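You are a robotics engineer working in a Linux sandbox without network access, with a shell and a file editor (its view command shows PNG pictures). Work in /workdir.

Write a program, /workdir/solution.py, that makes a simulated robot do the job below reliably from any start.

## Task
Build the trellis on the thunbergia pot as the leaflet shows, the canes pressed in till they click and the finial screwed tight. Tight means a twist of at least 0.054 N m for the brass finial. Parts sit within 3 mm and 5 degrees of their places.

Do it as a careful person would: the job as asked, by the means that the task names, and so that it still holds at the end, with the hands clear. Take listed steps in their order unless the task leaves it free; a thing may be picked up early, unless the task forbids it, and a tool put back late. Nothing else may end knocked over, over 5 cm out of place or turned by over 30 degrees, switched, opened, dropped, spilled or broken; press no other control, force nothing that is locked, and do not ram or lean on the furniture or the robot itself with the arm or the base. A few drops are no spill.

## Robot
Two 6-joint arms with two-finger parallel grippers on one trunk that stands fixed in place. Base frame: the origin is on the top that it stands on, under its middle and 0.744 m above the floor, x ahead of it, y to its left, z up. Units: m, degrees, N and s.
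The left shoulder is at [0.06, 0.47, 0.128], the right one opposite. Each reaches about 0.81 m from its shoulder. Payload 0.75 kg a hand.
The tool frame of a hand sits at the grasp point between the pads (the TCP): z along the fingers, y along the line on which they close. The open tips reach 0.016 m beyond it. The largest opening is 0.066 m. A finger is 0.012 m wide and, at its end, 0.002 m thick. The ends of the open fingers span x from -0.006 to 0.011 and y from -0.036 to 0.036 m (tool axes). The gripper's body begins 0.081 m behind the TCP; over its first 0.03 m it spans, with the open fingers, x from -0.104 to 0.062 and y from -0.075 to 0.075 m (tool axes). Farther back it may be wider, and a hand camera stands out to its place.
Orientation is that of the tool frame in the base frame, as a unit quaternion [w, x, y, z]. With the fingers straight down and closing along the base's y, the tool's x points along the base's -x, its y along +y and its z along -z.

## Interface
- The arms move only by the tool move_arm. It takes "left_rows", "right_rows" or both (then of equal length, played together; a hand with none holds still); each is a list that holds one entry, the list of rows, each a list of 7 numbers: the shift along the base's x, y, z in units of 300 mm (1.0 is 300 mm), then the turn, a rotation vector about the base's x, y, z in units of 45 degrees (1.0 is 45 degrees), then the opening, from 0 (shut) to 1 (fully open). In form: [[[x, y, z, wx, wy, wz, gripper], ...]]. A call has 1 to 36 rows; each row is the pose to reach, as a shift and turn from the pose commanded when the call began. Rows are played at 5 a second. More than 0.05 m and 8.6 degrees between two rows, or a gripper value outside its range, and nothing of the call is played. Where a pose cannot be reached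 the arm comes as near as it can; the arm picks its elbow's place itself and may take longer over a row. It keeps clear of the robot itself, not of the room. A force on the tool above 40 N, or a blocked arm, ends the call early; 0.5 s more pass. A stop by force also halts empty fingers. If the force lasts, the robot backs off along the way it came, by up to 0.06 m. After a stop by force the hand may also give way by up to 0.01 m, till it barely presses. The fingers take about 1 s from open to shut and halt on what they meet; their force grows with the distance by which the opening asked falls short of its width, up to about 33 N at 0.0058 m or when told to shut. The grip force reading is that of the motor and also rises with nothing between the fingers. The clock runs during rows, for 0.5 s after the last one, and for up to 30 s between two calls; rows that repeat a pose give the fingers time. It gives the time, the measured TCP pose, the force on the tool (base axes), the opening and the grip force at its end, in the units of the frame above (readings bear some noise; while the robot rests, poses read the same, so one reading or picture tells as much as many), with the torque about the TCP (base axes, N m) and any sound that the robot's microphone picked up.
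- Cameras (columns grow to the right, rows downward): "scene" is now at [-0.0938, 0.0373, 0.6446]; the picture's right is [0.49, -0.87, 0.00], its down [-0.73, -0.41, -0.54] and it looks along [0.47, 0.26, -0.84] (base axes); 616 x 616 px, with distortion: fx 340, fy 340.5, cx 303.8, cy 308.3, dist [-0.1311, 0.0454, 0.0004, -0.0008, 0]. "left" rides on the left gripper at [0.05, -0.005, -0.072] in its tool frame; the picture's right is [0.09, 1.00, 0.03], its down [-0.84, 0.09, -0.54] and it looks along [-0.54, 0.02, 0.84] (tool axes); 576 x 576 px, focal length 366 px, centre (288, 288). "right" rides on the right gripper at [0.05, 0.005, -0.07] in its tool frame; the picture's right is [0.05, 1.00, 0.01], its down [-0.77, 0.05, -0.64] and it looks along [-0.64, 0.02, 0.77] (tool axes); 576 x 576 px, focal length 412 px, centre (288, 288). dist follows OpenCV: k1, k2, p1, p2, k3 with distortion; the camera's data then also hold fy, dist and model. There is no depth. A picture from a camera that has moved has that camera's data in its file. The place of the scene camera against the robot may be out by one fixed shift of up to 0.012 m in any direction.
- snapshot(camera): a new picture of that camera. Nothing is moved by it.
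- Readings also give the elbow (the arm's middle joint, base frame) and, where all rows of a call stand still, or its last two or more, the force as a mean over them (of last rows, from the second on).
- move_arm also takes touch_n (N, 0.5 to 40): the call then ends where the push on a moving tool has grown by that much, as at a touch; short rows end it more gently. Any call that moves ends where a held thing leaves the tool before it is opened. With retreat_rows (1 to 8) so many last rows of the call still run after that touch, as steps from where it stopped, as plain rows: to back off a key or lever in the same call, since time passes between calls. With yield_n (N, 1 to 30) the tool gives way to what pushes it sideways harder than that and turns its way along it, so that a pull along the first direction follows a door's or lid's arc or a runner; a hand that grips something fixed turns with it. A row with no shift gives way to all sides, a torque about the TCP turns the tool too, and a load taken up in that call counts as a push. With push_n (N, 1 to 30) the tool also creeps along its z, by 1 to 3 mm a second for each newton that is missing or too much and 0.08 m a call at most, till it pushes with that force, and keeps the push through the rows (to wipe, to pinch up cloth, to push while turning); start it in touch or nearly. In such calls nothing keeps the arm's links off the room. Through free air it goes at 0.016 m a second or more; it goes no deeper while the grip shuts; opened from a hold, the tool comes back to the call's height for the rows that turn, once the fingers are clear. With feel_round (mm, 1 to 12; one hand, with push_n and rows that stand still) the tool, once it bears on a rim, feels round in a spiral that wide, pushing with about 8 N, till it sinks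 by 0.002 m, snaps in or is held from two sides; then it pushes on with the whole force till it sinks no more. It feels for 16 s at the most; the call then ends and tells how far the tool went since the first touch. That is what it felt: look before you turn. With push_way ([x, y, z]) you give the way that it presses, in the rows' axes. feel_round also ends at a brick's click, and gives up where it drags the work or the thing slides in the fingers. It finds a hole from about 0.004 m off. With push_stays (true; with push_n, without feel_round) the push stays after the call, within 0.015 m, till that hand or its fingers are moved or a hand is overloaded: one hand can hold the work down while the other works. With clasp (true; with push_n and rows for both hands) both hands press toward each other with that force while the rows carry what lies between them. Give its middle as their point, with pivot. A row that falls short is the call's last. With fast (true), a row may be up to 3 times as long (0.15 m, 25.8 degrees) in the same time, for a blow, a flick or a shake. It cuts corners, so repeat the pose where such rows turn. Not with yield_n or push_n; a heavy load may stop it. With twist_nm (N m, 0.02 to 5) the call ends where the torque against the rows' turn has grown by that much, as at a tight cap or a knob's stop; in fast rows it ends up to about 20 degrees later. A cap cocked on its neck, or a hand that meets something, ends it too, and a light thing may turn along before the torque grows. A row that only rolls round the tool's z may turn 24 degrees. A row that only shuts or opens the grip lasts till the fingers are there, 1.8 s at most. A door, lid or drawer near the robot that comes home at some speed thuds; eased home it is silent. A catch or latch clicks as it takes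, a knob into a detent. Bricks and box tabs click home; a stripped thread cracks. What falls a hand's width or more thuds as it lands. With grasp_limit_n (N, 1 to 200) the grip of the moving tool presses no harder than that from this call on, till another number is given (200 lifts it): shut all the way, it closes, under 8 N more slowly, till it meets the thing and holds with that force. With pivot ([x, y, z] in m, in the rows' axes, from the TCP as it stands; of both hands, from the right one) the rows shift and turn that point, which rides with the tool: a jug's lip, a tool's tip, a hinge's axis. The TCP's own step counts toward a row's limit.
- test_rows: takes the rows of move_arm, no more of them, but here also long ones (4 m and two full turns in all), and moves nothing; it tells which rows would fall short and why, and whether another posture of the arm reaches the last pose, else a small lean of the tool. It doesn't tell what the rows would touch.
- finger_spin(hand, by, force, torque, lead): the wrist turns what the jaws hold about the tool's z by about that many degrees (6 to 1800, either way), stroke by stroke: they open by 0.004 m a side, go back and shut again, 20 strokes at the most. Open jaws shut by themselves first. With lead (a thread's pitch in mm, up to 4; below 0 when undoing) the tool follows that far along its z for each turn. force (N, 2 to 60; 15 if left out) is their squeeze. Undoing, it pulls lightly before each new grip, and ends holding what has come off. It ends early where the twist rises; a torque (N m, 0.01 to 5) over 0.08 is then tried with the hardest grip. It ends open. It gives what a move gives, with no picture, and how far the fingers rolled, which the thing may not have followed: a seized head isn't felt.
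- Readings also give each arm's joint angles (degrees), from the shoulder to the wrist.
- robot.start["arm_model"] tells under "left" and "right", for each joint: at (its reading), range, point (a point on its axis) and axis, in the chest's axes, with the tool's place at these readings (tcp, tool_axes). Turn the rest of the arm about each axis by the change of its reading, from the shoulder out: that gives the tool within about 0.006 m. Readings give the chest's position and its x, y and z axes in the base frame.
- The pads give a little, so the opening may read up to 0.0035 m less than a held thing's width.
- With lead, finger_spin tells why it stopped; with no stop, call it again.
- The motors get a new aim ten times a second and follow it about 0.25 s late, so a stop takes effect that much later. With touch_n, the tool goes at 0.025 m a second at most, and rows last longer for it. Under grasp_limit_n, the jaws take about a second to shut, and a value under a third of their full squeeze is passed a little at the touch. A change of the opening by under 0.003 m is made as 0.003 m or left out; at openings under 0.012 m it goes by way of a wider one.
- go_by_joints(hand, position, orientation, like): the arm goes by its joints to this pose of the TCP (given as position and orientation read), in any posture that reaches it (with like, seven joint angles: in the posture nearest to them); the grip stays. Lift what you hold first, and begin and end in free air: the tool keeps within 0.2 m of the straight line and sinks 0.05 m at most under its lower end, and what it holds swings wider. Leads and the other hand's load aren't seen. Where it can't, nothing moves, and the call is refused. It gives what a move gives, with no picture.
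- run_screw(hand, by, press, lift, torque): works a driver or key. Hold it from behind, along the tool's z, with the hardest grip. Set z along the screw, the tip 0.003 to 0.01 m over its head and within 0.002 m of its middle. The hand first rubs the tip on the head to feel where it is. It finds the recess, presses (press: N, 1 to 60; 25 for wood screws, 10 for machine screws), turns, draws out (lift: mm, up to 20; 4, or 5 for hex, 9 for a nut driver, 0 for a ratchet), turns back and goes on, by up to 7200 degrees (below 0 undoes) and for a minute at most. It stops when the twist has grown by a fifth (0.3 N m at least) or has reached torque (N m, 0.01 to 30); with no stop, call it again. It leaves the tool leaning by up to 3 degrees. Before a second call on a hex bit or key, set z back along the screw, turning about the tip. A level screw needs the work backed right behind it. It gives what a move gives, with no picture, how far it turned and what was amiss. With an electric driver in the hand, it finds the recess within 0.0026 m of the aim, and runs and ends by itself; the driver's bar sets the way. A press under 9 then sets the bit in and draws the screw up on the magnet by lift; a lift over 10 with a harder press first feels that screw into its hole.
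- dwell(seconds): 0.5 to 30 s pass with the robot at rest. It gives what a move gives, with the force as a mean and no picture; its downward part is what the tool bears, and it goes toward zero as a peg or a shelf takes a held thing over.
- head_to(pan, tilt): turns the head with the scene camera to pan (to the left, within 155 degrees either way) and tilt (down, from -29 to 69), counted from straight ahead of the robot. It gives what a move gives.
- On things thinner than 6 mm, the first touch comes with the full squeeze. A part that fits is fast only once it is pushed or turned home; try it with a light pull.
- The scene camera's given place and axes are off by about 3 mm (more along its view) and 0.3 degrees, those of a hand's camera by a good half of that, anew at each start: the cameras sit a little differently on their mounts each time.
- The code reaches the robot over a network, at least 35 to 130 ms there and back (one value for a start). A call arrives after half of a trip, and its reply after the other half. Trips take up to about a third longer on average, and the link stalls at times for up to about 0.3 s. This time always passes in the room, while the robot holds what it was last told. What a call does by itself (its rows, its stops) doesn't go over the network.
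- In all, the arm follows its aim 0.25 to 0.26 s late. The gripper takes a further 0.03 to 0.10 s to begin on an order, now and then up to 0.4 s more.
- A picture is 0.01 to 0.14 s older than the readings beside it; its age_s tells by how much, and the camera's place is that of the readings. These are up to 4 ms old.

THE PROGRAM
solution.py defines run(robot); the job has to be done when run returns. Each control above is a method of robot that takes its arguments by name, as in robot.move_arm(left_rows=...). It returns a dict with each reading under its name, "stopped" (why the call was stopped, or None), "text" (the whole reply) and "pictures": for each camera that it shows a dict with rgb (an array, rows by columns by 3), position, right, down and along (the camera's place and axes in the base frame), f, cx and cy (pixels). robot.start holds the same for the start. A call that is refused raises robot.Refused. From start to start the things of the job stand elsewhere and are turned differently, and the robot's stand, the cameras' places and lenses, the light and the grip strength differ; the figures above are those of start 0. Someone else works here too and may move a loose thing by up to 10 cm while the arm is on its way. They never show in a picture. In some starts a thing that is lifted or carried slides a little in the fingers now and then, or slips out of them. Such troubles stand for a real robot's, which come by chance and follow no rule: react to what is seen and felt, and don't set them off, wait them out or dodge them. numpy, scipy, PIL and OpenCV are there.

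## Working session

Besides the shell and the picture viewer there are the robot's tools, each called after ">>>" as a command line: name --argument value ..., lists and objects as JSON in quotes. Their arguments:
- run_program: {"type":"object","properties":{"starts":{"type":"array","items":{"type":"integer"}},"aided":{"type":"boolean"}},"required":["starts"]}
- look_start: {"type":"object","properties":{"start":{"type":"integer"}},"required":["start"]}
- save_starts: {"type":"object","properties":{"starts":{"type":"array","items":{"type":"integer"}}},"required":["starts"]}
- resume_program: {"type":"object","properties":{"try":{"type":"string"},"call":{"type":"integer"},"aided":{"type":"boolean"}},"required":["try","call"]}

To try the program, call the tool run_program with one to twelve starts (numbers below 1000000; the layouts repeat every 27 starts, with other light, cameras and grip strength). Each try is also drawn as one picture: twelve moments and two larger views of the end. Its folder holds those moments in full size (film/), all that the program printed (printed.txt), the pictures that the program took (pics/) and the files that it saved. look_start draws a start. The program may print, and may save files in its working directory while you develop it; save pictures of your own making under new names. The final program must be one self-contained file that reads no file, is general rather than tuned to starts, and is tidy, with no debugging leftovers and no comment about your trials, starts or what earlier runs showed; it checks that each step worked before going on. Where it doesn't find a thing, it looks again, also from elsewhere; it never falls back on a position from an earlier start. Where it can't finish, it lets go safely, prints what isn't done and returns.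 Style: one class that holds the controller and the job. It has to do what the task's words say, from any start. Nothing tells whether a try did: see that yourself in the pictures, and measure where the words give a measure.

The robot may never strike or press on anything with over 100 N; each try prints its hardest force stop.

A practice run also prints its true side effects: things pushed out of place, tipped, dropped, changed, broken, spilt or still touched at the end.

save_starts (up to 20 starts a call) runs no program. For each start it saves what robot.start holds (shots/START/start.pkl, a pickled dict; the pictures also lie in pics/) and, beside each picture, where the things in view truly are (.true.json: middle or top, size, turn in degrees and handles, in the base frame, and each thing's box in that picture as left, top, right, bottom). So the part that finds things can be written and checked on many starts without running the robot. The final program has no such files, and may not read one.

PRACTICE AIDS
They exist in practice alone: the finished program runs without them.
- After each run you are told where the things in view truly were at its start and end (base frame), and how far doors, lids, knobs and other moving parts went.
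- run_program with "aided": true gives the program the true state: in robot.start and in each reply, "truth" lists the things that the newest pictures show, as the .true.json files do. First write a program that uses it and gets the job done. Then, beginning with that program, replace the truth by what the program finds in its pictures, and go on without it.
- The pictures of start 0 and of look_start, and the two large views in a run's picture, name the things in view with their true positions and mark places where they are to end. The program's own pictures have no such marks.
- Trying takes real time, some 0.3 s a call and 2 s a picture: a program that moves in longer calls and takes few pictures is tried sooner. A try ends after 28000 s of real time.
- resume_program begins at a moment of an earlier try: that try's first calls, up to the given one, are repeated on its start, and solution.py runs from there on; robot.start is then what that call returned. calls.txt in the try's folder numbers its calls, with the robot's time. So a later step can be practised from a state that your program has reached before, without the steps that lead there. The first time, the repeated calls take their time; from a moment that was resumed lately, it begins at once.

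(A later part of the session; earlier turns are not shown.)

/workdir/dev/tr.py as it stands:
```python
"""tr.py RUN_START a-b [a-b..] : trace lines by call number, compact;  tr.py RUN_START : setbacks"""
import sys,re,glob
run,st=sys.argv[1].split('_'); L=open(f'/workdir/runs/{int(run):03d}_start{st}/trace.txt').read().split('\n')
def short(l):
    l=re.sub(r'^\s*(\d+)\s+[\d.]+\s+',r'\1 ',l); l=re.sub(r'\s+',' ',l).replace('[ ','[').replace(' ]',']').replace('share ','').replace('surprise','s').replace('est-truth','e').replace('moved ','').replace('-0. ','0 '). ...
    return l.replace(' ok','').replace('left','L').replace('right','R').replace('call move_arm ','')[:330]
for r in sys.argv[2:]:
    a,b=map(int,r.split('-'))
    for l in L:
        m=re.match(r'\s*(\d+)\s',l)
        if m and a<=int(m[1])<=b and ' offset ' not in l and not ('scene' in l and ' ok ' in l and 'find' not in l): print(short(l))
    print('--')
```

>>> run_program --starts '[28,29,30,34,11,40,41,42,43,44,45,46]' --aided true

```text
start 28: the program ran to its end; ended at 1080 s after 639 calls; force stops 0; side effects: none; picture: runs/031_start28/film.png
truly, at the start (base frame, m): thunbergia pot middle [0.241, 0.204, 0.082], turned -136.0 degrees; trellis hoop middle [0.335, 0.441, 0.007], turned 116.0 degrees; trellis crown middle [0.529, 0.362, 0.023], turned 59.0 degrees; trellis cane middle [0.039, 0.209, 0.039], turned -44.0 degrees; trellis cane middle [0.077, 0.165, 0.039], turned -36.0 degrees; trellis cane middle [0.114, 0.121, 0.039], turned -1.0 degrees; trellis cane middle [0.152, 0.077, 0.039], turned -37.0 degrees; trellis cane middle [-0.005, 0.172, 0.039], turned -107.0 degrees; trellis cane middle [0.033, 0.127, 0.039], turned -179.0 degrees; trellis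 cane middle [0.07, 0.083, 0.039], turned 35.0 degrees; trellis cane middle [0.108, 0.039, 0.039], turned -18.0 degrees; brass finial middle [0.143, -0.068, 0.003], turned -106.0 degrees
truly, at the end (base frame, m): thunbergia pot middle [0.239, 0.206, 0.082], turned -137.0 degrees; trellis hoop middle [0.24, 0.206, 0.15], turned 42.0 degrees; trellis crown middle [0.239, 0.206, 0.254], turned 42.0 degrees; trellis cane middle [0.237, 0.141, 0.104], turned -33.0 degrees; trellis cane middle [0.242, 0.272, 0.192], turned 37.0 degrees; trellis cane middle [0.174, 0.209, 0.104], turned -2.0 degrees; trellis cane middle [0.305, 0.204, 0.104], turned 49.0 degrees; trellis cane middle [0.305, 0.203, 0.192], turned -92.0 degrees; trellis cane middle [0.237, 0.141, 0.192], turned -166.0 degrees; trellis cane middle [0.174, 0.209, 0.192], turned 46.0 degrees; trellis cane middle [0.242, 0.272, 0.104], turned 54.0 degrees; brass finial middle [0.239, 0.206, 0.294], turned -123.0 degrees
639 The trellis is built.

start 29: the program ran to its end; ended at 1223 s after 692 calls; force stops 0; side effects: none; picture: runs/031_start29/film.png
truly, at the start (base frame, m): thunbergia pot middle [0.209, 0.33, 0.087], turned 155.0 degrees; trellis hoop middle [0.354, 0.124, 0.01], turned 22.0 degrees; trellis crown middle [0.515, 0.324, 0.027], turned -154.0 degrees; trellis cane middle [0.082, 0.241, 0.044], turned -92.0 degrees; trellis cane middle [0.119, 0.195, 0.044], turned -142.0 degrees; trellis cane middle [0.156, 0.15, 0.044], turned -13.0 degrees; trellis cane middle [0.194, 0.105, 0.044], turned 170.0 degrees; trellis cane middle [0.036, 0.203, 0.044], turned -64.0 degrees; trellis cane middle [0.074, 0.158, 0.044], turned -44.0 degrees; trellis cane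 middle [0.111, 0.113, 0.044], turned 144.0 degrees; trellis cane middle [0.148, 0.067, 0.044], turned 106.0 degrees; brass finial middle [0.334, -0.013, 0.007], turned 24.0 degrees
truly, at the end (base frame, m): thunbergia pot middle [0.209, 0.33, 0.087], turned 154.0 degrees; trellis hoop middle [0.209, 0.33, 0.156], turned -26.0 degrees; trellis crown middle [0.209, 0.329, 0.262], turned 154.0 degrees; trellis cane middle [0.231, 0.267, 0.199], turned -65.0 degrees; trellis cane middle [0.146, 0.308, 0.199], turned -139.0 degrees; trellis cane middle [0.272, 0.351, 0.199], turned 68.0 degrees; trellis cane middle [0.187, 0.393, 0.109], turned -79.0 degrees; trellis cane middle [0.23, 0.267, 0.109], turned -40.0 degrees; trellis cane middle [0.187, 0.393, 0.199], turned 21.0 degrees; trellis cane middle [0.146, 0.308, 0.109], turned 165.0 degrees; trellis cane middle [0.271, 0.352, 0.109], turned 147.0 degrees; brass finial middle [0.209, 0.329, 0.302], turned -113.0 degrees
124 Setback with the hoop on the canes: the hoop doesn't show where it was
692 The trellis is built.

start 30: the program ran to its end; ended at 1359 s after 767 calls; force stops 0; side effects: none; picture: runs/031_start30/film.png
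truly, at the start (base frame, m): thunbergia pot middle [0.355, 0.155, 0.087], turned 23.0 degrees; trellis hoop middle [0.429, 0.469, 0.012], turned 152.0 degrees; trellis crown middle [0.553, 0.273, 0.028], turned 160.0 degrees; trellis cane middle [0.044, 0.164, 0.044], turned -120.0 degrees; trellis cane middle [0.084, 0.122, 0.044], turned -8.0 degrees; trellis cane middle [0.124, 0.08, 0.044], turned 14.0 degrees; trellis cane middle [0.163, 0.038, 0.044], turned 138.0 degrees; trellis cane middle [0.002, 0.124, 0.044], turned 93.0 degrees; trellis cane middle [0.042, 0.082, 0.044], turned 119.0 degrees; trellis cane middle [0.082, 0.04, 0.044], turned 46.0 degrees; trellis cane middle [0.122, -0.002, 0.044], turned -94.0 degrees; brass finial middle [0.145, -0.103, 0.008], turned 14.0 degrees
truly, at the end (base frame, m): thunbergia pot middle [0.351, 0.161, 0.087], turned 18.0 degrees; trellis hoop middle [0.351, 0.161, 0.154], turned 107.0 degrees; trellis crown middle [0.351, 0.161, 0.259], turned 107.0 degrees; trellis cane middle [0.381, 0.219, 0.197], turned -122.0 degrees; trellis cane middle [0.409, 0.131, 0.197], turned 90.0 degrees; trellis cane middle [0.409, 0.131, 0.109], turned -175.0 degrees; trellis cane middle [0.381, 0.219, 0.109], turned -172.0 degrees; trellis cane middle [0.321, 0.103, 0.197], turned 176.0 degrees; trellis cane middle [0.293, 0.192, 0.197], turned 167.0 degrees; trellis cane middle [0.293, 0.191, 0.109], turned 14.0 degrees; trellis cane middle [0.321, 0.103, 0.109], turned -44.0 degrees; brass finial middle [0.351, 0.161, 0.299], turned 68.0 degrees
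303 Setback with the crown on the canes: the crown doesn't show where it was
381 Setback with the finial on the crown: the finial didn't go in
767 The trellis is built.

start 34: the program ran to its end; ended at 1025 s after 530 calls; force stops 0; side effects: none; picture: runs/031_start34/film.png
truly, at the start (base frame, m): thunbergia pot middle [0.255, 0.042, 0.084], turned -95.0 degrees; trellis hoop middle [0.022, 0.267, 0.011], turned -9.0 degrees; trellis crown middle [0.247, 0.352, 0.027], turned -10.0 degrees; trellis cane middle [0.057, -0.164, 0.043], turned 138.0 degrees; trellis cane middle [0.113, -0.156, 0.043], turned 19.0 degrees; trellis cane middle [0.169, -0.148, 0.043], turned 169.0 degrees; trellis cane middle [0.224, -0.14, 0.043], turned 44.0 degrees; trellis cane middle [0.065, -0.22, 0.043], turned -71.0 degrees; trellis cane middle [0.121, -0.212, 0.043], turned 91.0 degrees; trellis cane middle [0.177, -0.204, 0.043], turned -96.0 degrees; trellis cane middle [0.233, -0.195, 0.043], turned 133.0 degrees; brass finial middle [0.328, -0.082, 0.008], turned -56.0 degrees; leaflet middle [0.501, 0.423, 0.119], turned -92.0 degrees; cane block middle [0.145, -0.18, 0.007], turned -82.0 degrees
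truly, at the end (base frame, m): thunbergia pot middle [0.253, 0.038, 0.084], turned -95.0 degrees; trellis hoop middle [0.253, 0.039, 0.15], turned -5.0 degrees; trellis crown middle [0.048, 0.199, 0.027], turned -90.0 degrees; trellis cane middle [0.302, 0.08, 0.192], turned 145.0 degrees; trellis cane middle [0.302, 0.079, 0.106], turned -37.0 degrees; trellis cane middle [0.213, 0.087, 0.106], turned -171.0 degrees; trellis cane middle [0.212, 0.088, 0.192], turned 81.0 degrees; trellis cane middle [0.294, -0.01, 0.106], turned 115.0 degrees; trellis cane middle [0.205, -0.003, 0.106], turned 163.0 degrees; trellis cane middle [0.204, -0.002, 0.192], turned -24.0 degrees; trellis cane middle [0.294, -0.01, 0.192], turned -146.0 degrees; brass finial middle [0.328, -0.082, 0.008], turned -56.0 degrees; cane block middle [0.145, -0.18, 0.007], turned -82.0 degrees; leaflet middle [0.501, 0.423, 0.119], turned -92.0 degrees
144 Setback with the fourth cane in the pot: the cane 3 didn't go in
372 Setback with the crown on the canes: the crown didn't go in
386 Setback with the crown on the canes: the crown didn't go in
404 Setback with the crown on the canes: the crown didn't go in
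420 Setback with the crown on the canes: the crown didn't go in
434 Setback with the crown on the canes: the crown didn't go in
450 Setback with the crown on the canes: the crown didn't go in
470 Setback with the crown on the canes: the crown didn't go in
486 Setback with the crown on the canes: the crown didn't go in
501 Setback with the crown on the canes: the crown didn't go in
520 Setback with the crown on the canes: the crown didn't go in
530 Not done: the crown on the canes; the finial on the crown

start 11: the program ran to its end; ended at 1142 s after 666 calls; force stops 0; side effects: none; picture: runs/031_start11/film.png
truly, at the start (base frame, m): thunbergia pot middle [0.257, 0.209, 0.083], turned 31.0 degrees; trellis hoop middle [0.3, 0.449, 0.01], turned -46.0 degrees; trellis crown middle [0.55, 0.256, 0.026], turned 117.0 degrees; trellis cane middle [0.138, 0.09, 0.042], turned 67.0 degrees; trellis cane middle [0.175, 0.047, 0.042], turned -116.0 degrees; trellis cane middle [0.213, 0.005, 0.042], turned -25.0 degrees; trellis cane middle [0.25, -0.037, 0.042], turned 29.0 degrees; trellis cane middle [0.096, 0.052, 0.042], turned 157.0 degrees; trellis cane middle [0.133, 0.01, 0.042], turned 139.0 degrees; trellis cane middle [0.17, -0.032, 0.042], turned 21.0 degrees; trellis cane middle [0.208, -0.074, 0.042], turned -67.0 degrees; brass finial middle [-0.108, 0.081, 0.006], turned -130.0 degrees
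truly, at the end (base frame, m): thunbergia pot middle [0.251, 0.217, 0.083], turned 21.0 degrees; trellis hoop middle [0.251, 0.217, 0.149], turned -70.0 degrees; trellis crown middle [0.251, 0.217, 0.251], turned 110.0 degrees; trellis cane middle [0.277, 0.275, 0.104], turned 91.0 degrees; trellis cane middle [0.309, 0.191, 0.19], turned 11.0 degrees; trellis cane middle [0.193, 0.244, 0.19], turned -18.0 degrees; trellis cane middle [0.193, 0.243, 0.104], turned -125.0 degrees; trellis cane middle [0.225, 0.159, 0.104], turned 145.0 degrees; trellis cane middle [0.278, 0.275, 0.19], turned 86.0 degrees; trellis cane middle [0.225, 0.159, 0.19], turned -91.0 degrees; brass finial middle [0.251, 0.217, 0.29], turned -1.0 degrees
666 The trellis is built.

start 40: the program ran to its end; ended at 1306 s after 770 calls; force stops 0; side effects: none; picture: runs/031_start40/film.png
truly, at the start (base frame, m): thunbergia pot middle [0.219, 0.254, 0.088], turned 142.0 degrees; trellis hoop middle [0.412, 0.391, 0.014], turned -88.0 degrees; trellis crown middle [0.532, 0.266, 0.029], turned -138.0 degrees; trellis cane middle [0.15, 0.093, 0.046], turned -72.0 degrees; trellis cane middle [0.177, 0.043, 0.046], turned 71.0 degrees; trellis cane middle [0.204, -0.007, 0.046], turned -59.0 degrees; trellis cane middle [0.231, -0.058, 0.046], turned -105.0 degrees; trellis cane middle [0.1, 0.067, 0.046], turned -14.0 degrees; trellis cane middle [0.127, 0.016, 0.046], turned 98.0 degrees; trellis cane middle [0.153, -0.034, 0.046], turned -133.0 degrees; trellis cane middle [0.18, -0.085, 0.046], turned 52.0 degrees; brass finial middle [-0.067, 0.088, 0.01], turned -74.0 degrees
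truly, at the end (base frame, m): thunbergia pot middle [0.217, 0.258, 0.088], turned 132.0 degrees; trellis hoop middle [0.217, 0.258, 0.155], turned -139.0 degrees; trellis crown middle [0.217, 0.258, 0.258], turned 131.0 degrees; trellis cane middle [0.152, 0.261, 0.109], turned -105.0 degrees; trellis cane middle [0.282, 0.253, 0.197], turned -1.0 degrees; trellis cane middle [0.153, 0.262, 0.197], turned -155.0 degrees; trellis cane middle [0.282, 0.254, 0.109], turned -5.0 degrees; trellis cane middle [0.213, 0.193, 0.109], turned 142.0 degrees; trellis cane middle [0.222, 0.322, 0.197], turned -78.0 degrees; trellis cane middle [0.213, 0.193, 0.197], turned 73.0 degrees; brass finial middle [0.217, 0.258, 0.297], turned -67.0 degrees
348 Setback with the finial on the crown: the finial doesn't show where it was
367 Setback with the finial on the crown: the finial slipped out of the left hand
770 The trellis is built.

start 41: the program ran to its end; ended at 853 s after 439 calls; force stops 0; side effects: tr cane6 is still touched; picture: runs/031_start41/film.png
truly, at the start (base frame, m): thunbergia pot middle [0.272, 0.108, 0.083], turned -124.0 degrees; trellis hoop middle [0.176, 0.322, 0.008], turned -151.0 degrees; trellis crown middle [0.411, 0.397, 0.024], turned 129.0 degrees; trellis cane middle [0.214, -0.176, 0.041], turned 85.0 degrees; trellis cane middle [0.27, -0.16, 0.041], turned -37.0 degrees; trellis cane middle [0.327, -0.145, 0.041], turned -102.0 degrees; trellis cane middle [0.383, -0.13, 0.041], turned 162.0 degrees; trellis cane middle [0.23, -0.232, 0.041], turned 72.0 degrees; trellis cane middle [0.286, -0.216, 0.041], turned 93.0 degrees; trellis cane middle [0.342, -0.201, 0.041], turned -40.0 degrees; trellis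 cane middle [0.398, -0.186, 0.041], turned 56.0 degrees; brass finial middle [0.121, -0.038, 0.004], turned 159.0 degrees; cane block middle [0.306, -0.181, 0.003], turned -75.0 degrees
truly, at the end (base frame, m): thunbergia pot middle [0.268, 0.106, 0.083], turned -121.0 degrees; trellis hoop middle [0.268, 0.106, 0.151], turned 149.0 degrees; trellis crown middle [0.411, 0.397, 0.024], turned 129.0 degrees; trellis cane middle [0.253, 0.17, 0.105], turned -46.0 degrees; trellis cane middle [0.332, 0.121, 0.194], turned -157.0 degrees; trellis cane middle [0.252, 0.17, 0.194], turned 118.0 degrees; trellis cane middle [0.231, -0.23, 0.041], turned 72.0 degrees; trellis cane middle [0.175, -0.444, 0.292], turned -43.0 degrees; trellis cane middle [0.284, 0.042, 0.105], turned -89.0 degrees; trellis cane middle [0.204, 0.091, 0.105], turned -24.0 degrees; brass finial middle [0.121, -0.038, 0.004], turned 159.0 degrees; cane block middle [0.308, -0.18, 0.003], turned -75.0 degrees
208 Setback with the first cane in the hoop: the hoop doesn't show where it was
302 Setback with the third cane in the hoop: the cane 2 didn't go in
324 Setback with the third cane in the hoop: the cane 2 didn't go in
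344 Setback with the third cane in the hoop: the cane 2 didn't go in
368 Setback with the third cane in the hoop: the cane 2 didn't go in
390 Setback with the third cane in the hoop: the cane 2 didn't go in
411 Setback with the third cane in the hoop: the cane 2 didn't go in
427 Setback with the third cane in the hoop: the cane 2 didn't go in
433 Setback with the third cane in the hoop: the right arm finds no pose for its next move
436 Setback with the third cane in the hoop: the right arm finds no pose for its next move
439 Setback with the third cane in the hoop: the right arm finds no pose for its next move
439 Not done: the third cane in the hoop; the fourth cane in the hoop; the crown on the canes; the finial on the crown

start 42: the program ran to its end; ended at 966 s after 484 calls; force stops 0; side effects: tr cane7 is still touched; picture: runs/031_start42/film.png
truly, at the start (base frame, m): thunbergia pot middle [0.153, 0.061, 0.086], turned 84.0 degrees; trellis hoop middle [0.037, 0.283, 0.012], turned 96.0 degrees; trellis crown middle [0.311, 0.415, 0.028], turned 129.0 degrees; trellis cane middle [0.05, -0.143, 0.044], turned 136.0 degrees; trellis cane middle [0.105, -0.128, 0.044], turned -107.0 degrees; trellis cane middle [0.16, -0.112, 0.044], turned -157.0 degrees; trellis cane middle [0.214, -0.097, 0.044], turned -27.0 degrees; trellis cane middle [0.066, -0.198, 0.044], turned -37.0 degrees; trellis cane middle [0.12, -0.183, 0.044], turned -6.0 degrees; trellis cane middle [0.175, -0.167, 0.044], turned 151.0 degrees; trellis cane middle [0.23, -0.151, 0.044], turned -135.0 degrees; brass finial middle [0.334, -0.007, 0.008], turned 83.0 degrees; cane block middle [0.14, -0.147, 0.007], turned -74.0 degrees
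truly, at the end (base frame, m): thunbergia pot middle [0.152, 0.06, 0.086], turned 89.0 degrees; trellis hoop middle [0.152, 0.059, 0.153], turned 89.0 degrees; trellis crown middle [0.311, 0.415, 0.028], turned 129.0 degrees; trellis cane middle [0.107, 0.105, 0.196], turned 123.0 degrees; trellis cane middle [0.107, 0.106, 0.107], turned -77.0 degrees; trellis cane middle [0.198, 0.104, 0.195], turned -104.0 degrees; trellis cane middle [0.198, 0.105, 0.107], turned 110.0 degrees; trellis cane middle [0.065, -0.197, 0.044], turned -38.0 degrees; trellis cane middle [0.197, 0.014, 0.107], turned -104.0 degrees; trellis cane middle [0.106, 0.012, 0.203], turned -168.0 degrees; trellis cane middle [0.105, 0.015, 0.107], turned -143.0 degrees; cane block middle [0.14, -0.147, 0.007], turned -75.0 degrees; leaflet middle [0.544, 0.413, 0.128], turned -90.0 degrees
38 Setback with the first cane in the pot: the cane 4 didn't go in
270 Setback with the second cane in the hoop: the left arm fell short of its aim
271 Setback with the second cane in the hoop: the left arm fell short of its aim
273 Setback with the second cane in the hoop: the left arm fell short of its aim
329 Setback with the third cane in the hoop: the cane 1 didn't go in
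350 Setback with the third cane in the hoop: the cane 1 didn't go in
365 Setback with the third cane in the hoop: the cane 1 didn't go in
384 Setback with the third cane in the hoop: the cane 1 didn't go in
403 Setback with the third cane in the hoop: the cane 1 didn't go in
419 Setback with the third cane in the hoop: the cane 1 didn't go in
434 Setback with the third cane in the hoop: the cane 1 didn't go in
450 Setback with the third cane in the hoop: the cane 1 didn't go in
467 Setback with the third cane in the hoop: the cane 1 didn't go in
483 Setback with the third cane in the hoop: the cane 1 didn't go in
484 Not done: the third cane in the hoop; the fourth cane in the hoop; the crown on the canes; the finial on the crown

start 43: the program ran to its end; ended at 786 s after 409 calls; force stops 0; side effects: tr cane8 is still touched; picture: runs/031_start43/film.png
truly, at the start (base frame, m): thunbergia pot middle [0.244, 0.106, 0.083], turned -64.0 degrees; trellis hoop middle [0.105, 0.272, 0.01], turned 164.0 degrees; trellis crown middle [0.314, 0.27, 0.025], turned -175.0 degrees; trellis cane middle [0.195, -0.054, 0.042], turned 7.0 degrees; trellis cane middle [0.251, -0.06, 0.042], turned -147.0 degrees; trellis cane middle [0.308, -0.066, 0.042], turned -41.0 degrees; trellis cane middle [0.364, -0.073, 0.042], turned 60.0 degrees; trellis cane middle [0.189, -0.11, 0.042], turned -173.0 degrees; trellis cane middle [0.245, -0.117, 0.042], turned -40.0 degrees; trellis cane middle [0.302, -0.123, 0.042], turned -102.0 degrees; trellis cane middle [0.358, -0.129, 0.042], turned 153.0 degrees; brass finial middle [0.028, 0.091, 0.006], turned 46.0 degrees; cane block middle [0.276, -0.091, 0.005], turned -96.0 degrees; leaflet middle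 [0.516, 0.492, 0.123], turned -92.0 degrees
truly, at the end (base frame, m): thunbergia pot middle [0.163, 0.086, 0.083], turned -64.0 degrees; trellis hoop middle [0.162, 0.086, 0.15], turned 116.0 degrees; trellis crown middle [0.314, 0.27, 0.025], turned -175.0 degrees; trellis cane middle [0.223, 0.065, 0.105], turned -57.0 degrees; trellis cane middle [0.184, 0.147, 0.105], turned 175.0 degrees; trellis cane middle [0.102, 0.108, 0.105], turned 41.0 degrees; trellis cane middle [0.184, 0.146, 0.191], turned 8.0 degrees; trellis cane middle [0.223, 0.064, 0.191], turned -179.0 degrees; trellis cane middle [0.102, 0.107, 0.191], turned -11.0 degrees; trellis cane middle [0.141, 0.026, 0.105], turned 171.0 degrees; trellis cane middle [0.173, -0.4, 0.291], turned 43.0 degrees; brass finial middle [0.028, 0.091, 0.006], turned 46.0 degrees; leaflet middle [0.516, 0.492, 0.123], turned -92.0 degrees
296 Setback with the fourth cane in the hoop: the cane 0 didn't go in
312 Setback with the fourth cane in the hoop: the cane 0 didn't go in
333 Setback with the fourth cane in the hoop: the cane 0 didn't go in
348 Setback with the fourth cane in the hoop: the cane 0 didn't go in
361 Setback with the fourth cane in the hoop: the cane 0 didn't go in
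378 Setback with the fourth cane in the hoop: the cane 0 didn't go in
397 Setback with the fourth cane in the hoop: the cane 0 didn't go in
403 Setback with the fourth cane in the hoop: the right arm finds no pose for its next move
406 Setback with the fourth cane in the hoop: the right arm finds no pose for its next move
409 Setback with the fourth cane in the hoop: the right arm finds no pose for its next move
409 Not done: the fourth cane in the hoop; the crown on the canes; the finial on the crown

start 44: the program ran to its end; ended at 1282 s after 784 calls; force stops 0; side effects: none; picture: runs/031_start44/film.png
truly, at the start (base frame, m): thunbergia pot middle [0.254, 0.194, 0.087], turned 35.0 degrees; trellis hoop middle [0.326, 0.437, 0.012], turned 147.0 degrees; trellis crown middle [0.475, 0.281, 0.028], turned -59.0 degrees; trellis cane middle [0.099, 0.13, 0.045], turned -149.0 degrees; trellis cane middle [0.146, 0.095, 0.045], turned 151.0 degrees; trellis cane middle [0.192, 0.06, 0.045], turned 100.0 degrees; trellis cane middle [0.239, 0.026, 0.045], turned 101.0 degrees; trellis cane middle [0.065, 0.084, 0.045], turned -156.0 degrees; trellis cane middle [0.111, 0.049, 0.045], turned -148.0 degrees; trellis cane middle [0.158, 0.014, 0.045], turned 58.0 degrees; trellis cane middle [0.204, -0.021, 0.045], turned 47.0 degrees; brass finial middle [0.122, -0.115, 0.008], turned -164.0 degrees
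truly, at the end (base frame, m): thunbergia pot middle [0.251, 0.198, 0.087], turned 33.0 degrees; trellis hoop middle [0.25, 0.198, 0.155], turned 122.0 degrees; trellis crown middle [0.25, 0.199, 0.26], turned -58.0 degrees; trellis cane middle [0.186, 0.213, 0.198], turned -146.0 degrees; trellis cane middle [0.315, 0.185, 0.109], turned 157.0 degrees; trellis cane middle [0.265, 0.263, 0.198], turned 77.0 degrees; trellis cane middle [0.237, 0.134, 0.109], turned -111.0 degrees; trellis cane middle [0.186, 0.212, 0.109], turned -131.0 degrees; trellis cane middle [0.315, 0.184, 0.198], turned 112.0 degrees; trellis cane middle [0.236, 0.134, 0.198], turned 81.0 degrees; brass finial middle [0.25, 0.199, 0.3], turned 157.0 degrees
735 Setback with the finial on the crown: the finial doesn't get tight
784 The trellis is built.

start 45: the program ran to its end; ended at 1147 s after 688 calls; force stops 0; side effects: none; picture: runs/031_start45/film.png
truly, at the start (base frame, m): thunbergia pot middle [0.244, 0.244, 0.086], turned -1.0 degrees; trellis hoop middle [0.429, 0.41, 0.008], turned 56.0 degrees; trellis crown middle [0.486, 0.168, 0.025], turned 165.0 degrees; trellis cane middle [0.136, 0.136, 0.042], turned 140.0 degrees; trellis cane middle [0.18, 0.095, 0.042], turned 82.0 degrees; trellis cane middle [0.224, 0.055, 0.042], turned 50.0 degrees; trellis cane middle [0.269, 0.015, 0.042], turned 8.0 degrees; trellis cane middle [0.095, 0.092, 0.042], turned -128.0 degrees; trellis cane middle [0.14, 0.051, 0.042], turned -140.0 degrees; trellis cane middle [0.184, 0.011, 0.042], turned 61.0 degrees; trellis cane middle [0.228, -0.03, 0.042], turned -131.0 degrees; brass finial middle [0.168, -0.067, 0.004], turned 41.0 degrees
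truly, at the end (base frame, m): thunbergia pot middle [0.244, 0.244, 0.086], turned -6.0 degrees; trellis hoop middle [0.244, 0.244, 0.156], turned -6.0 degrees; trellis crown middle [0.244, 0.244, 0.264], turned 173.0 degrees; trellis cane middle [0.296, 0.287, 0.109], turned 92.0 degrees; trellis cane middle [0.201, 0.297, 0.109], turned -176.0 degrees; trellis cane middle [0.287, 0.192, 0.109], turned 119.0 degrees; trellis cane middle [0.201, 0.297, 0.2], turned 62.0 degrees; trellis cane middle [0.297, 0.287, 0.2], turned -45.0 degrees; trellis cane middle [0.191, 0.201, 0.109], turned -146.0 degrees; trellis cane middle [0.286, 0.191, 0.2], turned 79.0 degrees; trellis cane middle [0.191, 0.202, 0.2], turned -106.0 degrees; brass finial middle [0.244, 0.244, 0.306], turned -139.0 degrees
688 The trellis is built.

start 46: the program ran to its end; ended at 1143 s after 564 calls; force stops 0; side effects: tr cane7 is still touched; picture: runs/031_start46/film.png
truly, at the start (base frame, m): thunbergia pot middle [0.256, 0.061, 0.083], turned 154.0 degrees; trellis hoop middle [0.234, 0.314, 0.009], turned 170.0 degrees; trellis crown middle [0.451, 0.245, 0.025], turned 155.0 degrees; trellis cane middle [0.155, -0.193, 0.041], turned -6.0 degrees; trellis cane middle [0.202, -0.161, 0.041], turned -138.0 degrees; trellis cane middle [0.249, -0.128, 0.041], turned -170.0 degrees; trellis cane middle [0.296, -0.095, 0.041], turned -18.0 degrees; trellis cane middle [0.188, -0.24, 0.041], turned -59.0 degrees; trellis cane middle [0.235, -0.208, 0.041], turned -162.0 degrees; trellis cane middle [0.282, -0.175, 0.041], turned -115.0 degrees; trellis cane middle [0.329, -0.142, 0.041], turned 68.0 degrees; brass finial middle [0.416, -0.159, 0.005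], turned -134.0 degrees; cane block middle [0.242, -0.168, 0.004], turned -55.0 degrees
truly, at the end (base frame, m): thunbergia pot middle [0.255, 0.059, 0.083], turned 155.0 degrees; trellis hoop middle [0.255, 0.059, 0.15], turned -115.0 degrees; trellis crown middle [0.451, 0.245, 0.025], turned 155.0 degrees; trellis cane middle [0.233, 0.119, 0.192], turned 38.0 degrees; trellis cane middle [0.316, 0.081, 0.192], turned -87.0 degrees; trellis cane middle [0.233, 0.12, 0.105], turned -170.0 degrees; trellis cane middle [0.316, 0.081, 0.105], turned -120.0 degrees; trellis cane middle [0.194, 0.037, 0.192], turned 77.0 degrees; trellis cane middle [0.277, -0.002, 0.105], turned 142.0 degrees; trellis cane middle [0.275, -0.003, 0.201], turned 172.0 degrees; trellis cane middle [0.194, 0.037, 0.105], turned -111.0 degrees; brass finial middle [0.416, -0.159, 0.005], turned -134.0 degrees; cane block middle [0.241, -0.164, 0.004], turned -55.0 degrees
104 Setback with the third cane in the pot: the cane 0 didn't go in
121 Setback with the third cane in the pot: the cane 0 didn't go in
140 Setback with the third cane in the pot: the cane 0 didn't go in
159 Setback with the third cane in the pot: the cane 0 didn't go in
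405 Setback with the fourth cane in the hoop: the cane 1 didn't go in
421 Setback with the fourth cane in the hoop: the cane 1 didn't go in
437 Setback with the fourth cane in the hoop: the cane 1 didn't go in
457 Setback with the fourth cane in the hoop: the cane 1 didn't go in
478 Setback with the fourth cane in the hoop: the cane 1 didn't go in
502 Setback with the fourth cane in the hoop: the cane 1 didn't go in
517 Setback with the fourth cane in the hoop: the cane 1 didn't go in
533 Setback with the fourth cane in the hoop: the cane 1 didn't go in
548 Setback with the fourth cane in the hoop: the cane 1 didn't go in
564 Setback with the fourth cane in the hoop: the cane 1 didn't go in
564 Not done: the fourth cane in the hoop; the crown on the canes; the finial on the crown
```

```bash
cd /workdir/dev; python3 tr.py 31_41 282-325; python3 tr.py 31_34 356-387
```

```text
283 settle [-0.7 0.8 -0.8] [0.2 -0.7 0.2]
284 opening 0.0 -> 10.1 32.3
285 settle [-0.7 -0.8 -1.9]
286 v062 R cane 2 0.93 n 127 s 2 [-0.1 0.9 -0.1 1 0.2 0.4] | e [-5.3 -1.9 -2.1] lean 1.0/1
286 travel R [203 95 263] tilt 29 q [74 29 46 8 75 -11]
289 v063 R cane 2 0.88/0.88 n 122 s 1 [0.4 -0.4 0.4 -0.2 -0.1 -0.1] | e [-2.2 -0.1 -0.7] lean 0.5/0
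289 v063 R pot 0.84/0.84/0.89 n 38 s 2 [-0.3 1.3 0.1 0.1 0 1] | e [-2.1 -1 -2] lean 0.3/0
289 v063 R hoop 0.81/0.85/0.85 n 150 s 1 [0.1 -0.8 -0.2 0.2 0 -0.7] | e [-2.3 -0.5 -2.8] lean 0.5/0
291 settle [3.5 0.9 -1.9] [1 -0.2 -0.7]
292 v064 R cane 2 0.91 n 128 s 1 [0.3 -0.2 0.1 -0.1 -0.1 -0.1] | e [-2.2 -0.2 -0.7] lean 0.5/0
292 v064 R pot 0.78/0.78/0.78 n 29 s 1 [0.4 0.1 0.2 -0.1 -0.2 0.3] | e [-2.3 -0.9 -2] lean 0.3/0
292 v064 R hoop 0.84/0.86/0.87 n 153 s 2 [0.3 -0.7 0.2 0 0 -0] | e [-2 -0.9 -3.1] lean 0.5/0
298 settle [-1 -0.7 0.3] [-0.5 1.2 2.8] [0.9 -0.3 -1.8] [-0.4 0 -2.1] [-0.2 -1.5 0] [1 0.3 0.3]
300 {'push_n': 10} | F [1.6, 3.5, 9.9]
302 v065 R pot 0.87/0.84/0.87 n 27 s 0 [-0.3 0 0 0 0 -0] | e [-2.1 -1 -2.1] lean 0.3/0
302 v065 R hoop 0.81/0.80/0.80 n 139 s 1 [0.2 0 -0.7 0.1 -0.1 -0] | e [-1.9 0.1 -3.5] lean 0.5/0
302 v065 R cane 2 0.90 n 127 s 6 [1.2 -1.2 0.5 -1 -0.9 -0.2] | e [-2.2 -0.3 -0.1] lean 0.9/1
302 Setback with the third cane in the hoop: the cane 2 didn't go in
302 RECOVER
303 settle [0.7 0.3 -8]
306 STEP the third cane in the hoop
307 v067 R cane 2 0.89/0.91 n 128 s 8 [-0.5 0.1 -1.4 0.1 0.4 -0.1] | e [-5 -1.9 0.7] lean 30.0/30
307 travel R [204 95 263] tilt 30 q [80 29 46 -10 74 24]
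310 v068 R cane 2 0.90/0.91 n 105 s 1 [-0.2 0.1 -0.4 0.1 0.2 -0] | e [-1.7 -0.6 -0.8] lean 0.7/1
310 v068 R pot 0.84/0.86/0.87 n 47 s 0 [0.1 0.1 -0.2 0 0 0.1] | e [-1.5 -0.8 -2] lean 0.3/0
310 v068 R hoop 0.90/0.88 n 244 s 2 [-0.5 -0.7 0.4 0.1 -0.1 -0.2] | e [-1.6 -0.3 -3.3] lean 0.5/0
313 settle [-0.6 1.9 -5] [0.1 -2.1 -3.6] [0.5 0.4 1.7]
314 v069 R cane 2 0.88/0.88 n 97 s 1 [-0.5 0.3 -0.3 0.2 0.3 -0.1] | e [-1.8 -0.6 -1.2] lean 0.7/0
314 v069 R pot 0.88/0.90 n 45 s 0 [0.3 0.1 0.2 0 -0.1 0] | e [-1.7 -1.1 -2.2] lean 0.3/0
314 v069 R hoop 0.83/0.87 n 211 s 1 [0 0 0 -0.2 -0.2 -0] | e [-1.6 -0.2 -3.4] lean 0.3/0
320 settle [0.3 0.6 3.9] [-0.2 -1.3 -4.2] [-0.6 -0.5 4.8] [0.4 1 0.5] [-1.1 0.7 -0.3] [0.2 0.5 -0.1]
322 {'push_n': 10} | F [-0.4, 5.2, 10.7]
324 v070 R pot 0.87/0.87 n 48 s 0 [-0.1 0.3 -0.4 0 0.1 0.1] | e [-1.6 0 -2.2] lean 0.3/0
324 v070 R hoop 0.75/0.83/0.83 n 197 s 3 [0.8 0.1 1.4 1.3 1.2 0.7] | e [-2.1 -0.5 -4.4] lean 1.7/2
324 v070 R cane 2 0.78/0.81/0.82 n 68 s 3 [-0.7 0 0 0.3 0.9 -0] | e [-2.6 -0.8 -1.1] lean 2.9/1
324 Setback with the third cane in the hoop: the cane 2 didn't go in
324 RECOVER
--
356 v079 L crown 0.95 n 499 s 0 [-0.2 0 0.2 0 0 -0] | e [2 0.5 -1.4] lean 0.1/0
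357 settle [-0.8 -0.1 -1.1]
358 opening 0.0 -> 21.8 29.2
359 settle [1.3 -1.3 1.2]
360 v080 L crown 0.92 n 420 s 2 [-0.9 -1 -0.1 0 0.2 -0.3] | e [1.7 0.1 -2.3] lean 0.6/0
360 travel L [256 38 309] tilt 20 q [61 14 58 11 91 -30]
363 v081 L crown 0.88/0.90 n 403 s 6 [0.3 0.6 -0.5 0.1 0.2 -0.1] | e [2 -0.7 -2.8] lean 0.3/1
363 v081 L pot 0.91 n 31 s 1 [-1.5 0.1 0.1 0 0.1 -0] | e [2.3 0.8 -1.2] lean 0.2/0
363 v081 L hoop 0.89/0.88 n 126 s 1 [-0.4 -0.1 -0.7 0 0 -0.1] | e [2.3 -0.4 -2.5] lean 0.1/0
365 settle [0.7 -1.2 -3.3] [0.6 0.2 -0.9]
366 v082 L crown 0.90/0.91 n 400 s 2 [0 0.2 0.3 0.1 0 -0.1] | e [2 -0.5 -2.1] lean 0.3/1
366 v082 L pot 0.92 n 36 s 0 [0.1 0 0 0 0 0] | e [2.1 0.7 -1.2] lean 0.2/0
366 v082 L hoop 0.88/0.90 n 152 s 0 [0 0.1 0 0 0 -0] | e [2.2 -0.3 -2.5] lean 0.2/0
368 settle [-1.4 0.1 0.6] [-0.2 -0.5 0.4]
370 {'push_n': 12} | F [2.5, -3.4, 13.3]
372 v083 L pot 0.90/0.90 n 36 s 0 [-0.2 0.1 0 0 0 -0] | e [2 0.8 -1.2] lean 0.2/0
372 v083 L hoop 0.88/0.88 n 197 s 1 [-0.2 0.4 0.1 -0.1 -0.1 -0.1] | e [2.1 -0.3 -2.5] lean 0.2/0
372 v083 L crown 0.89/0.90 n 408 s 1 [-0.4 -0.2 -0.1 -0.1 0.2 -0] | e [1.8 -0.9 -2.9] lean 1.4/2
372 Setback with the crown on the canes: the crown didn't go in
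372 RECOVER
373 settle [1.6 -1.6 -7.1]
375 STEP the crown on the canes
376 v085 L crown 0.90/0.90 n 405 s 3 [0.4 0.2 0.3 0.1 -0.3 -0] | e [3.2 0.1 -2.5] lean 17.1/17
376 travel L [256 39 309] tilt 20 q [73 21 47 -19 103 64]
378 v086 L crown 0.90/0.91 n 405 s 1 [-0.1 -0.2 0 0 -0.1 -0] | e [1.7 -0.6 -2.6] lean 0.5/0
378 v086 L pot 0.91 n 31 s 1 [0.1 -1.5 0.1 -0.1 0 0] | e [2 1 -1.1] lean 0.2/0
378 v086 L hoop 0.93 n 131 s 1 [0.4 0.2 -0.3 -0.1 0 -0.2] | e [2.2 0.3 -2.5] lean 0.2/0
379 settle [0.1 -1 -2.1]
380 v087 L crown 0.90 n 407 s 1 [0.1 0 0 0 -0.1 -0] | e [1.6 0 -2.6] lean 0.3/0
380 v087 L pot 0.92 n 35 s 0 [-0.1 -0.3 0 0 0 0] | e [2 1.3 -1.2] lean 0.2/0
380 v087 L hoop 0.92 n 166 s 0 [0.1 0.1 0.1 0 0 -0.1] | e [2.2 0.4 -2.5] lean 0.2/0
382 settle [0.7 -1.6 0.4] [0.1 0.6 0.1]
384 {'push_n': 12} | F [1.1, -4.6, 13.4]
386 v088 L pot 0.93 n 39 s 0 [0.1 -0.1 0 0 0 0] | e [2 1.5 -1.2] lean 0.2/0
386 v088 L hoop 0.94 n 201 s 0 [0.2 0.2 0 0 0.1 -0.1] | e [2.3 0.5 -2.5] lean 0.2/0
386 v088 L crown 0.91 n 413 s 1 [-0.3 -0.1 0 -0.2 0.4 -0] | e [2.1 -0.5 -2.6] lean 1.7/2
386 Setback with the crown on the canes: the crown didn't go in
386 RECOVER
387 settle [-0.5 -1.6 -7.7]
--
```

```bash
cd /workdir/runs; for r in 031_start41 031_start34 031_start42 031_start43 031_start46 029_start12 029_start9; do echo == $r; awk '/push_n.: 1[02]}/{p=$0; sub(/.*F /,"",p); s=($0~/snap/)?"SNAP":""; n=$1; f=1} f&&/ offset /{printf "%s %s%s off %s/%s; ", n, p, s, $(NF-2), $(NF-1); f=0}' $r/trace.txt; echo; done
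```

```text
== 031_start41
32 [2.3, 0.4, 9.0]SNAP off 2.7/0.8; 66 [0.8, -0.8, 10.3] off 0.9/2.6; 112 [-0.6, -0.9, 12.9] off 2.2/4.0; 159 [-0.8, -4.4, 8.6]SNAP off 4.3/1.2; 186 [0.4, 1.7, 19.8] off 0.6/-0.5; 223 [1.2, -0.7, 12.8] off 3.1/0.8; 259 [0.8, -1.7, 11.9] off 2.1/1.6; 300 [1.6, 3.5, 9.9] off 0.6/17.4; 322 [-0.4, 5.2, 10.7] off 1.7/13.5; 342 [2.2, 3.9, 11.1] off 3.3/16.9; 366 [-1.3, 4.8, 10.7] off 2.3/15.3; 388 [3.1, 4.2, 11.1] off 2.9/18.1; 409 [-0.7, 4.2, 11.4] off 0.9/14.3; 425 [1.1, 4.8, 11.1] off 4.0/18.0; 
== 031_start34
32 [0.3, 1.5, 10.2] off 0.8/4.2; 69 [-0.9, 1.5, 11.4] off 1.1/1.7; 115 [0.6, -0.4, 10.8]SNAP off 2.3/1.4; 142 [-0.3, 0.8, 14.4] off 0.5/14.9; 159 [-0.2, 1.9, 12.1] off 0.9/9.0; 197 [-0.3, -1.0, 11.7] off 1.2/3.8; 226 [1.9, -0.5, 13.0] off 0.8/0.5; 269 [-1.3, 3.3, 10.7]SNAP off 0.7/1.1; 300 [1.7, 5.7, 14.0] off 1.8/9.6; 336 [2.1, 4.2, 12.2] off 1.2/9.5; 370 [2.5, -3.4, 13.3] off 4.1/12.3; 384 [1.1, -4.6, 13.4] off 3.4/13.5; 402 [3.6, -3.5, 12.6] off 4.2/10.8; 418 [0.9, -5.3, 14.1] off 4.9/12.7; 432 [2.8, -2.3, 14.6] off 5.3/10.5; 448 [1.0, -5.8, 14.7] off 4.8/12.9; 468 [2.9, -3.4, 13.6] off 5.6/11.1; 484 [1.9, -4.5, 12.5] off 5.6/12.4; 499 [3.2, -3.3, 12.8] off 5.3/12.0; 518 [1.8, -4.9, 12.3] off 4.8/13.6; 
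== 031_start42
36 [-1.5, 0.5, 10.5] off 1.0/14.6; 50 [-1.5, -1.4, 16.1] off 1.1/2.4; 89 [0.1, -1.2, 11.9] off 1.1/1.7; 140 [0.4, -1.9, 11.9] off 0.7/6.8; 176 [-1.1, -1.3, 11.4] off 1.2/8.8; 212 [0.3, -2.1, 16.2] off 1.3/-0.4; 240 [-0.1, -1.5, 12.1] off 0.9/3.2; 287 [0.3, -1.1, 12.3] off 0.9/3.8; 327 [-1.4, 4.0, 11.5] off 1.6/13.8; 348 [0.2, 5.4, 11.9] off 1.8/14.1; 363 [-0.7, 5.8, 10.9] off 1.3/12.5; 382 [0.3, 5.6, 12.8] off 1.7/14.0; 401 [0.4, 4.6, 11.8] off 1.6/12.6; 417 [-0.7, 5.6, 11.7] off 1.3/14.7; 432 [0.1, 6.5, 12.9] off 1.6/14.0; 448 [0.6, 5.2, 12.7] off 2.1/13.1; 465 [1.4, 5.9, 11.9] off 2.6/12.2; 481 [-0.4, 5.9, 12.1] off 1.2/10.5; 
== 031_start43
31 [-1.1, 3.4, 16.1]SNAP off 1.3/2.1; 56 [0.9, 2.0, 10.4]SNAP off 1.7/1.1; 81 [-0.6, -1.0, 11.5] off 0.9/5.5; 127 [0.5, 2.9, 11.3] off 0.9/10.4; 166 [0.3, 1.8, 17.5] off 0.8/-0.4; 192 [1.2, -2.2, 12.0] off 1.0/2.8; 229 [-0.7, -0.2, 11.2] off 1.3/3.4; 268 [-1.3, -1.1, 12.5]SNAP off 1.0/1.7; 294 [0.1, 2.3, 11.9] off 1.1/13.2; 310 [-0.2, 4.5, 12.3] off 1.1/13.8; 331 [1.2, 5.0, 11.4] off 1.1/13.7; 346 [0.5, 4.1, 11.0] off 2.3/8.8; 359 [1.1, 3.0, 11.6] off 0.8/15.1; 376 [1.1, 3.9, 11.8] off 1.9/15.1; 395 [0.4, 2.8, 10.4] off 1.9/15.3; 
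== 031_start46
30 [0.9, 1.3, 10.3]SNAP off 1.8/2.1; 56 [0.9, 0.2, 11.1] off 1.6/2.1; 102 [0.9, 3.1, 11.2] off 0.1/8.8; 119 [1.4, 2.5, 11.2] off 0.5/11.1; 138 [-0.6, -4.4, 10.5] off 0.4/10.0; 157 [1.3, 3.2, 11.2] off 0.4/9.7; 174 [0.7, 3.1, 11.2] off 1.2/8.3; 209 [0.2, 0.2, 9.8] off 0.3/9.5; 250 [2.0, -1.9, 14.0] off 0.5/3.8; 281 [0.1, -1.2, 13.8] off 0.9/2.7; 324 [-1.1, 0.2, 11.4] off 0.9/2.8; 362 [0.8, 2.4, 11.5] off 2.7/9.7; 403 [1.7, 2.4, 11.6] off 1.5/9.1; 419 [1.7, 1.7, 9.4] off 1.2/9.7; 435 [1.0, 4.9, 11.2] off 1.0/12.0; 455 [2.8, 4.1, 11.4] off 1.2/11.4; 476 [0.8, 2.1, 11.0] off 1.0/9.8; 500 [-0.4, 3.3, 10.7] off 0.5/11.7; 515 [3.5, 4.4, 11.0] off 0.8/11.4; 531 [1.3, 3.3, 10.2] off 1.9/11.5; 546 [0.8, 3.4, 12.3] off 1.7/10.9; 562 [2.4, 2.4, 12.0] off 2.1/11.0; 
== 029_start12
31 [1.2, 2.9, 11.2] off 0.5/3.4; 71 [-0.9, 0.4, 11.1] off 1.5/3.7; 105 [1.0, -1.1, 9.2] off 0.9/4.7; 138 [0.3, -0.6, 17.8]SNAP off 0.8/1.3; 169 [-0.9, 3.0, 10.9] off 0.5/0.5; 194 [1.6, 4.1, 10.8] off 3.1/6.3; 231 [0.7, 2.9, 10.0] off 1.8/4.3; 267 [1.0, 3.6, 11.0] off 1.0/7.2; 300 [2.0, 3.7, 11.6] off 0.7/5.6; 337 [3.2, -3.6, 13.7] off 2.3/5.1; 
== 029_start9
34 [-0.9, -0.6, 10.6] off 1.8/2.2; 78 [0.4, 1.9, 7.3]SNAP off 1.6/0.7; 107 [-3.6, -0.2, 10.0]SNAP off 4.2/1.1; 141 [-1.5, -3.1, 9.1]SNAP off 0.1/0.9; 168 [-1.1, 0.7, 10.2] off 1.2/-0.9; 193 [3.8, 4.7, 10.4] off 0.8/3.4; 235 [2.1, -3.2, 11.0] off 1.5/3.6; 272 [0.3, -0.8, 11.3] off 0.7/2.5; 319 [0.8, 2.6, 11.4] off 2.3/4.2; 358 [4.7, -5.2, 13.3] off 2.9/1.5; 
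```

```bash
cd /workdir/dev; diff src_run029/6_control.py src/6_control.py; diff src_run029/8_job.py src/8_job.py | head -80; python3 vm.py 31_41 3 576 64 65 70
```

```text
66c66
<         """Moves on until a point of the tool lies where the goal pose has it."""
---
>         """Moves on until a point of the tool lies where the goal pose has it, or the tool comes to bear."""
69c69,73
<             miss = np.linalg.norm((apply(self.tool(hand), point) - apply(goal, point)) * [1, 1, 0.4])
---
>             off = apply(self.tool(hand), point) - apply(goal, point)
>             miss, bearing = np.linalg.norm(off * [1, 1, 0.4]), self.read[hand + "_ft_force"][2]
>             if bearing > TOUCH and off[2] > -0.001:
>                 self.ease_off(hand, bearing / 4)
>                 break
78,79c82,92
<     def push(self, hand, force, seconds=2.0):
<         """Pushes down, and eases off again by as much as the soft arm has given."""
---
>     def push(self, hand, *forces):
>         """Pushes down with one force after the other, till something clicks."""
>         for force in forces:
>             self.play(hand, [self.read_tool(hand)] * 12, push_n=force, push_way=[0, 0, -1])
>             if self.clicked:
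>                 break
>         self.ease_off(hand, force)
> 
>     def ease_off(self, hand, force):
>         """Takes the command back by as much as the soft arm gives under this force."""
>         reach = np.linalg.norm(self.read_tool(hand)[:2, 3] - SHOULDER[hand][:2])
81,82c94
<         self.play(hand, [self.read_tool(hand)] * int(5 * seconds), push_n=force, push_way=[0, 0, -1])
<         self.play(hand, [shift(force / STIFFNESS * UP) @ self.read_tool(hand)] * 2)
---
>         self.play(hand, [shift(force * (reach**2 + HAND_LENGTH**2) / STIFFNESS * UP) @ self.read_tool(hand)] * 2)
79,80c79,80
<         self.line(hand, self.holding(hand, pose, 0.012))
<         self.push(hand, 4, 3.0)
---
>         self.settle(hand, self.holding(hand, pose, 0.008), within=0.003)
>         self.push(hand, 4)
150,151c150,151
<     def press(self, name, force):
<         """Presses on the top of a cane with the shut fingertips."""
---
>     def press(self, name):
>         """Presses on the top of a cane with the shut fingertips, harder and harder."""
169c169
<         self.push(hand, force, 3.0)
---
>         self.push(hand, 16, 24, 30)
199,201c199,200
<         for force in (28, 30):
<             if not self.clicked:
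<                 self.press(name, force)
---
>         if not self.clicked:
>             self.press(name)
239,240c238,239
<         twists = self.stroke(hand, arc[:8], np.inf)
<         idle, screwed, tight = np.median(twists), 0.0, 0
---
>         idle = twists = self.stroke(hand, arc[:8], np.inf)
>         screwed, tight = 0.0, 0
249,251c248,251
<             twists = self.stroke(hand, arc, idle + TWIST)
<             tight = 0 if twists[-1] <= idle + TWIST else tight + 1 if len(twists) < 3 else 1
<             screwed += len(twists) * PITCH / len(FINIAL.spins)
---
>             most = np.median(idle) + TWIST
>             twists = self.stroke(hand, arc, most)
>             tight = 0 if twists[-1] <= most else tight + 1 if len(twists) < 3 else 1
>             idle, screwed = idle + twists, screwed + len(twists) * PITCH / len(FINIAL.spins)
256a257,259
>         def twist(readings):
>             return readings[hand + "_torque"] @ -self.read_tool(hand)[:3, 2]
> 
262c265,267
<             twists.append(self.read[hand + "_torque"] @ -self.read_tool(hand)[:3, 2])
---
>             twists.append(twist(self.read))
>             if twists[-1] > most - TIGHT / 2:
>                 twists[-1] = np.mean([twist(self.call("dwell", seconds=0.5)) for _ in range(6)])
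```

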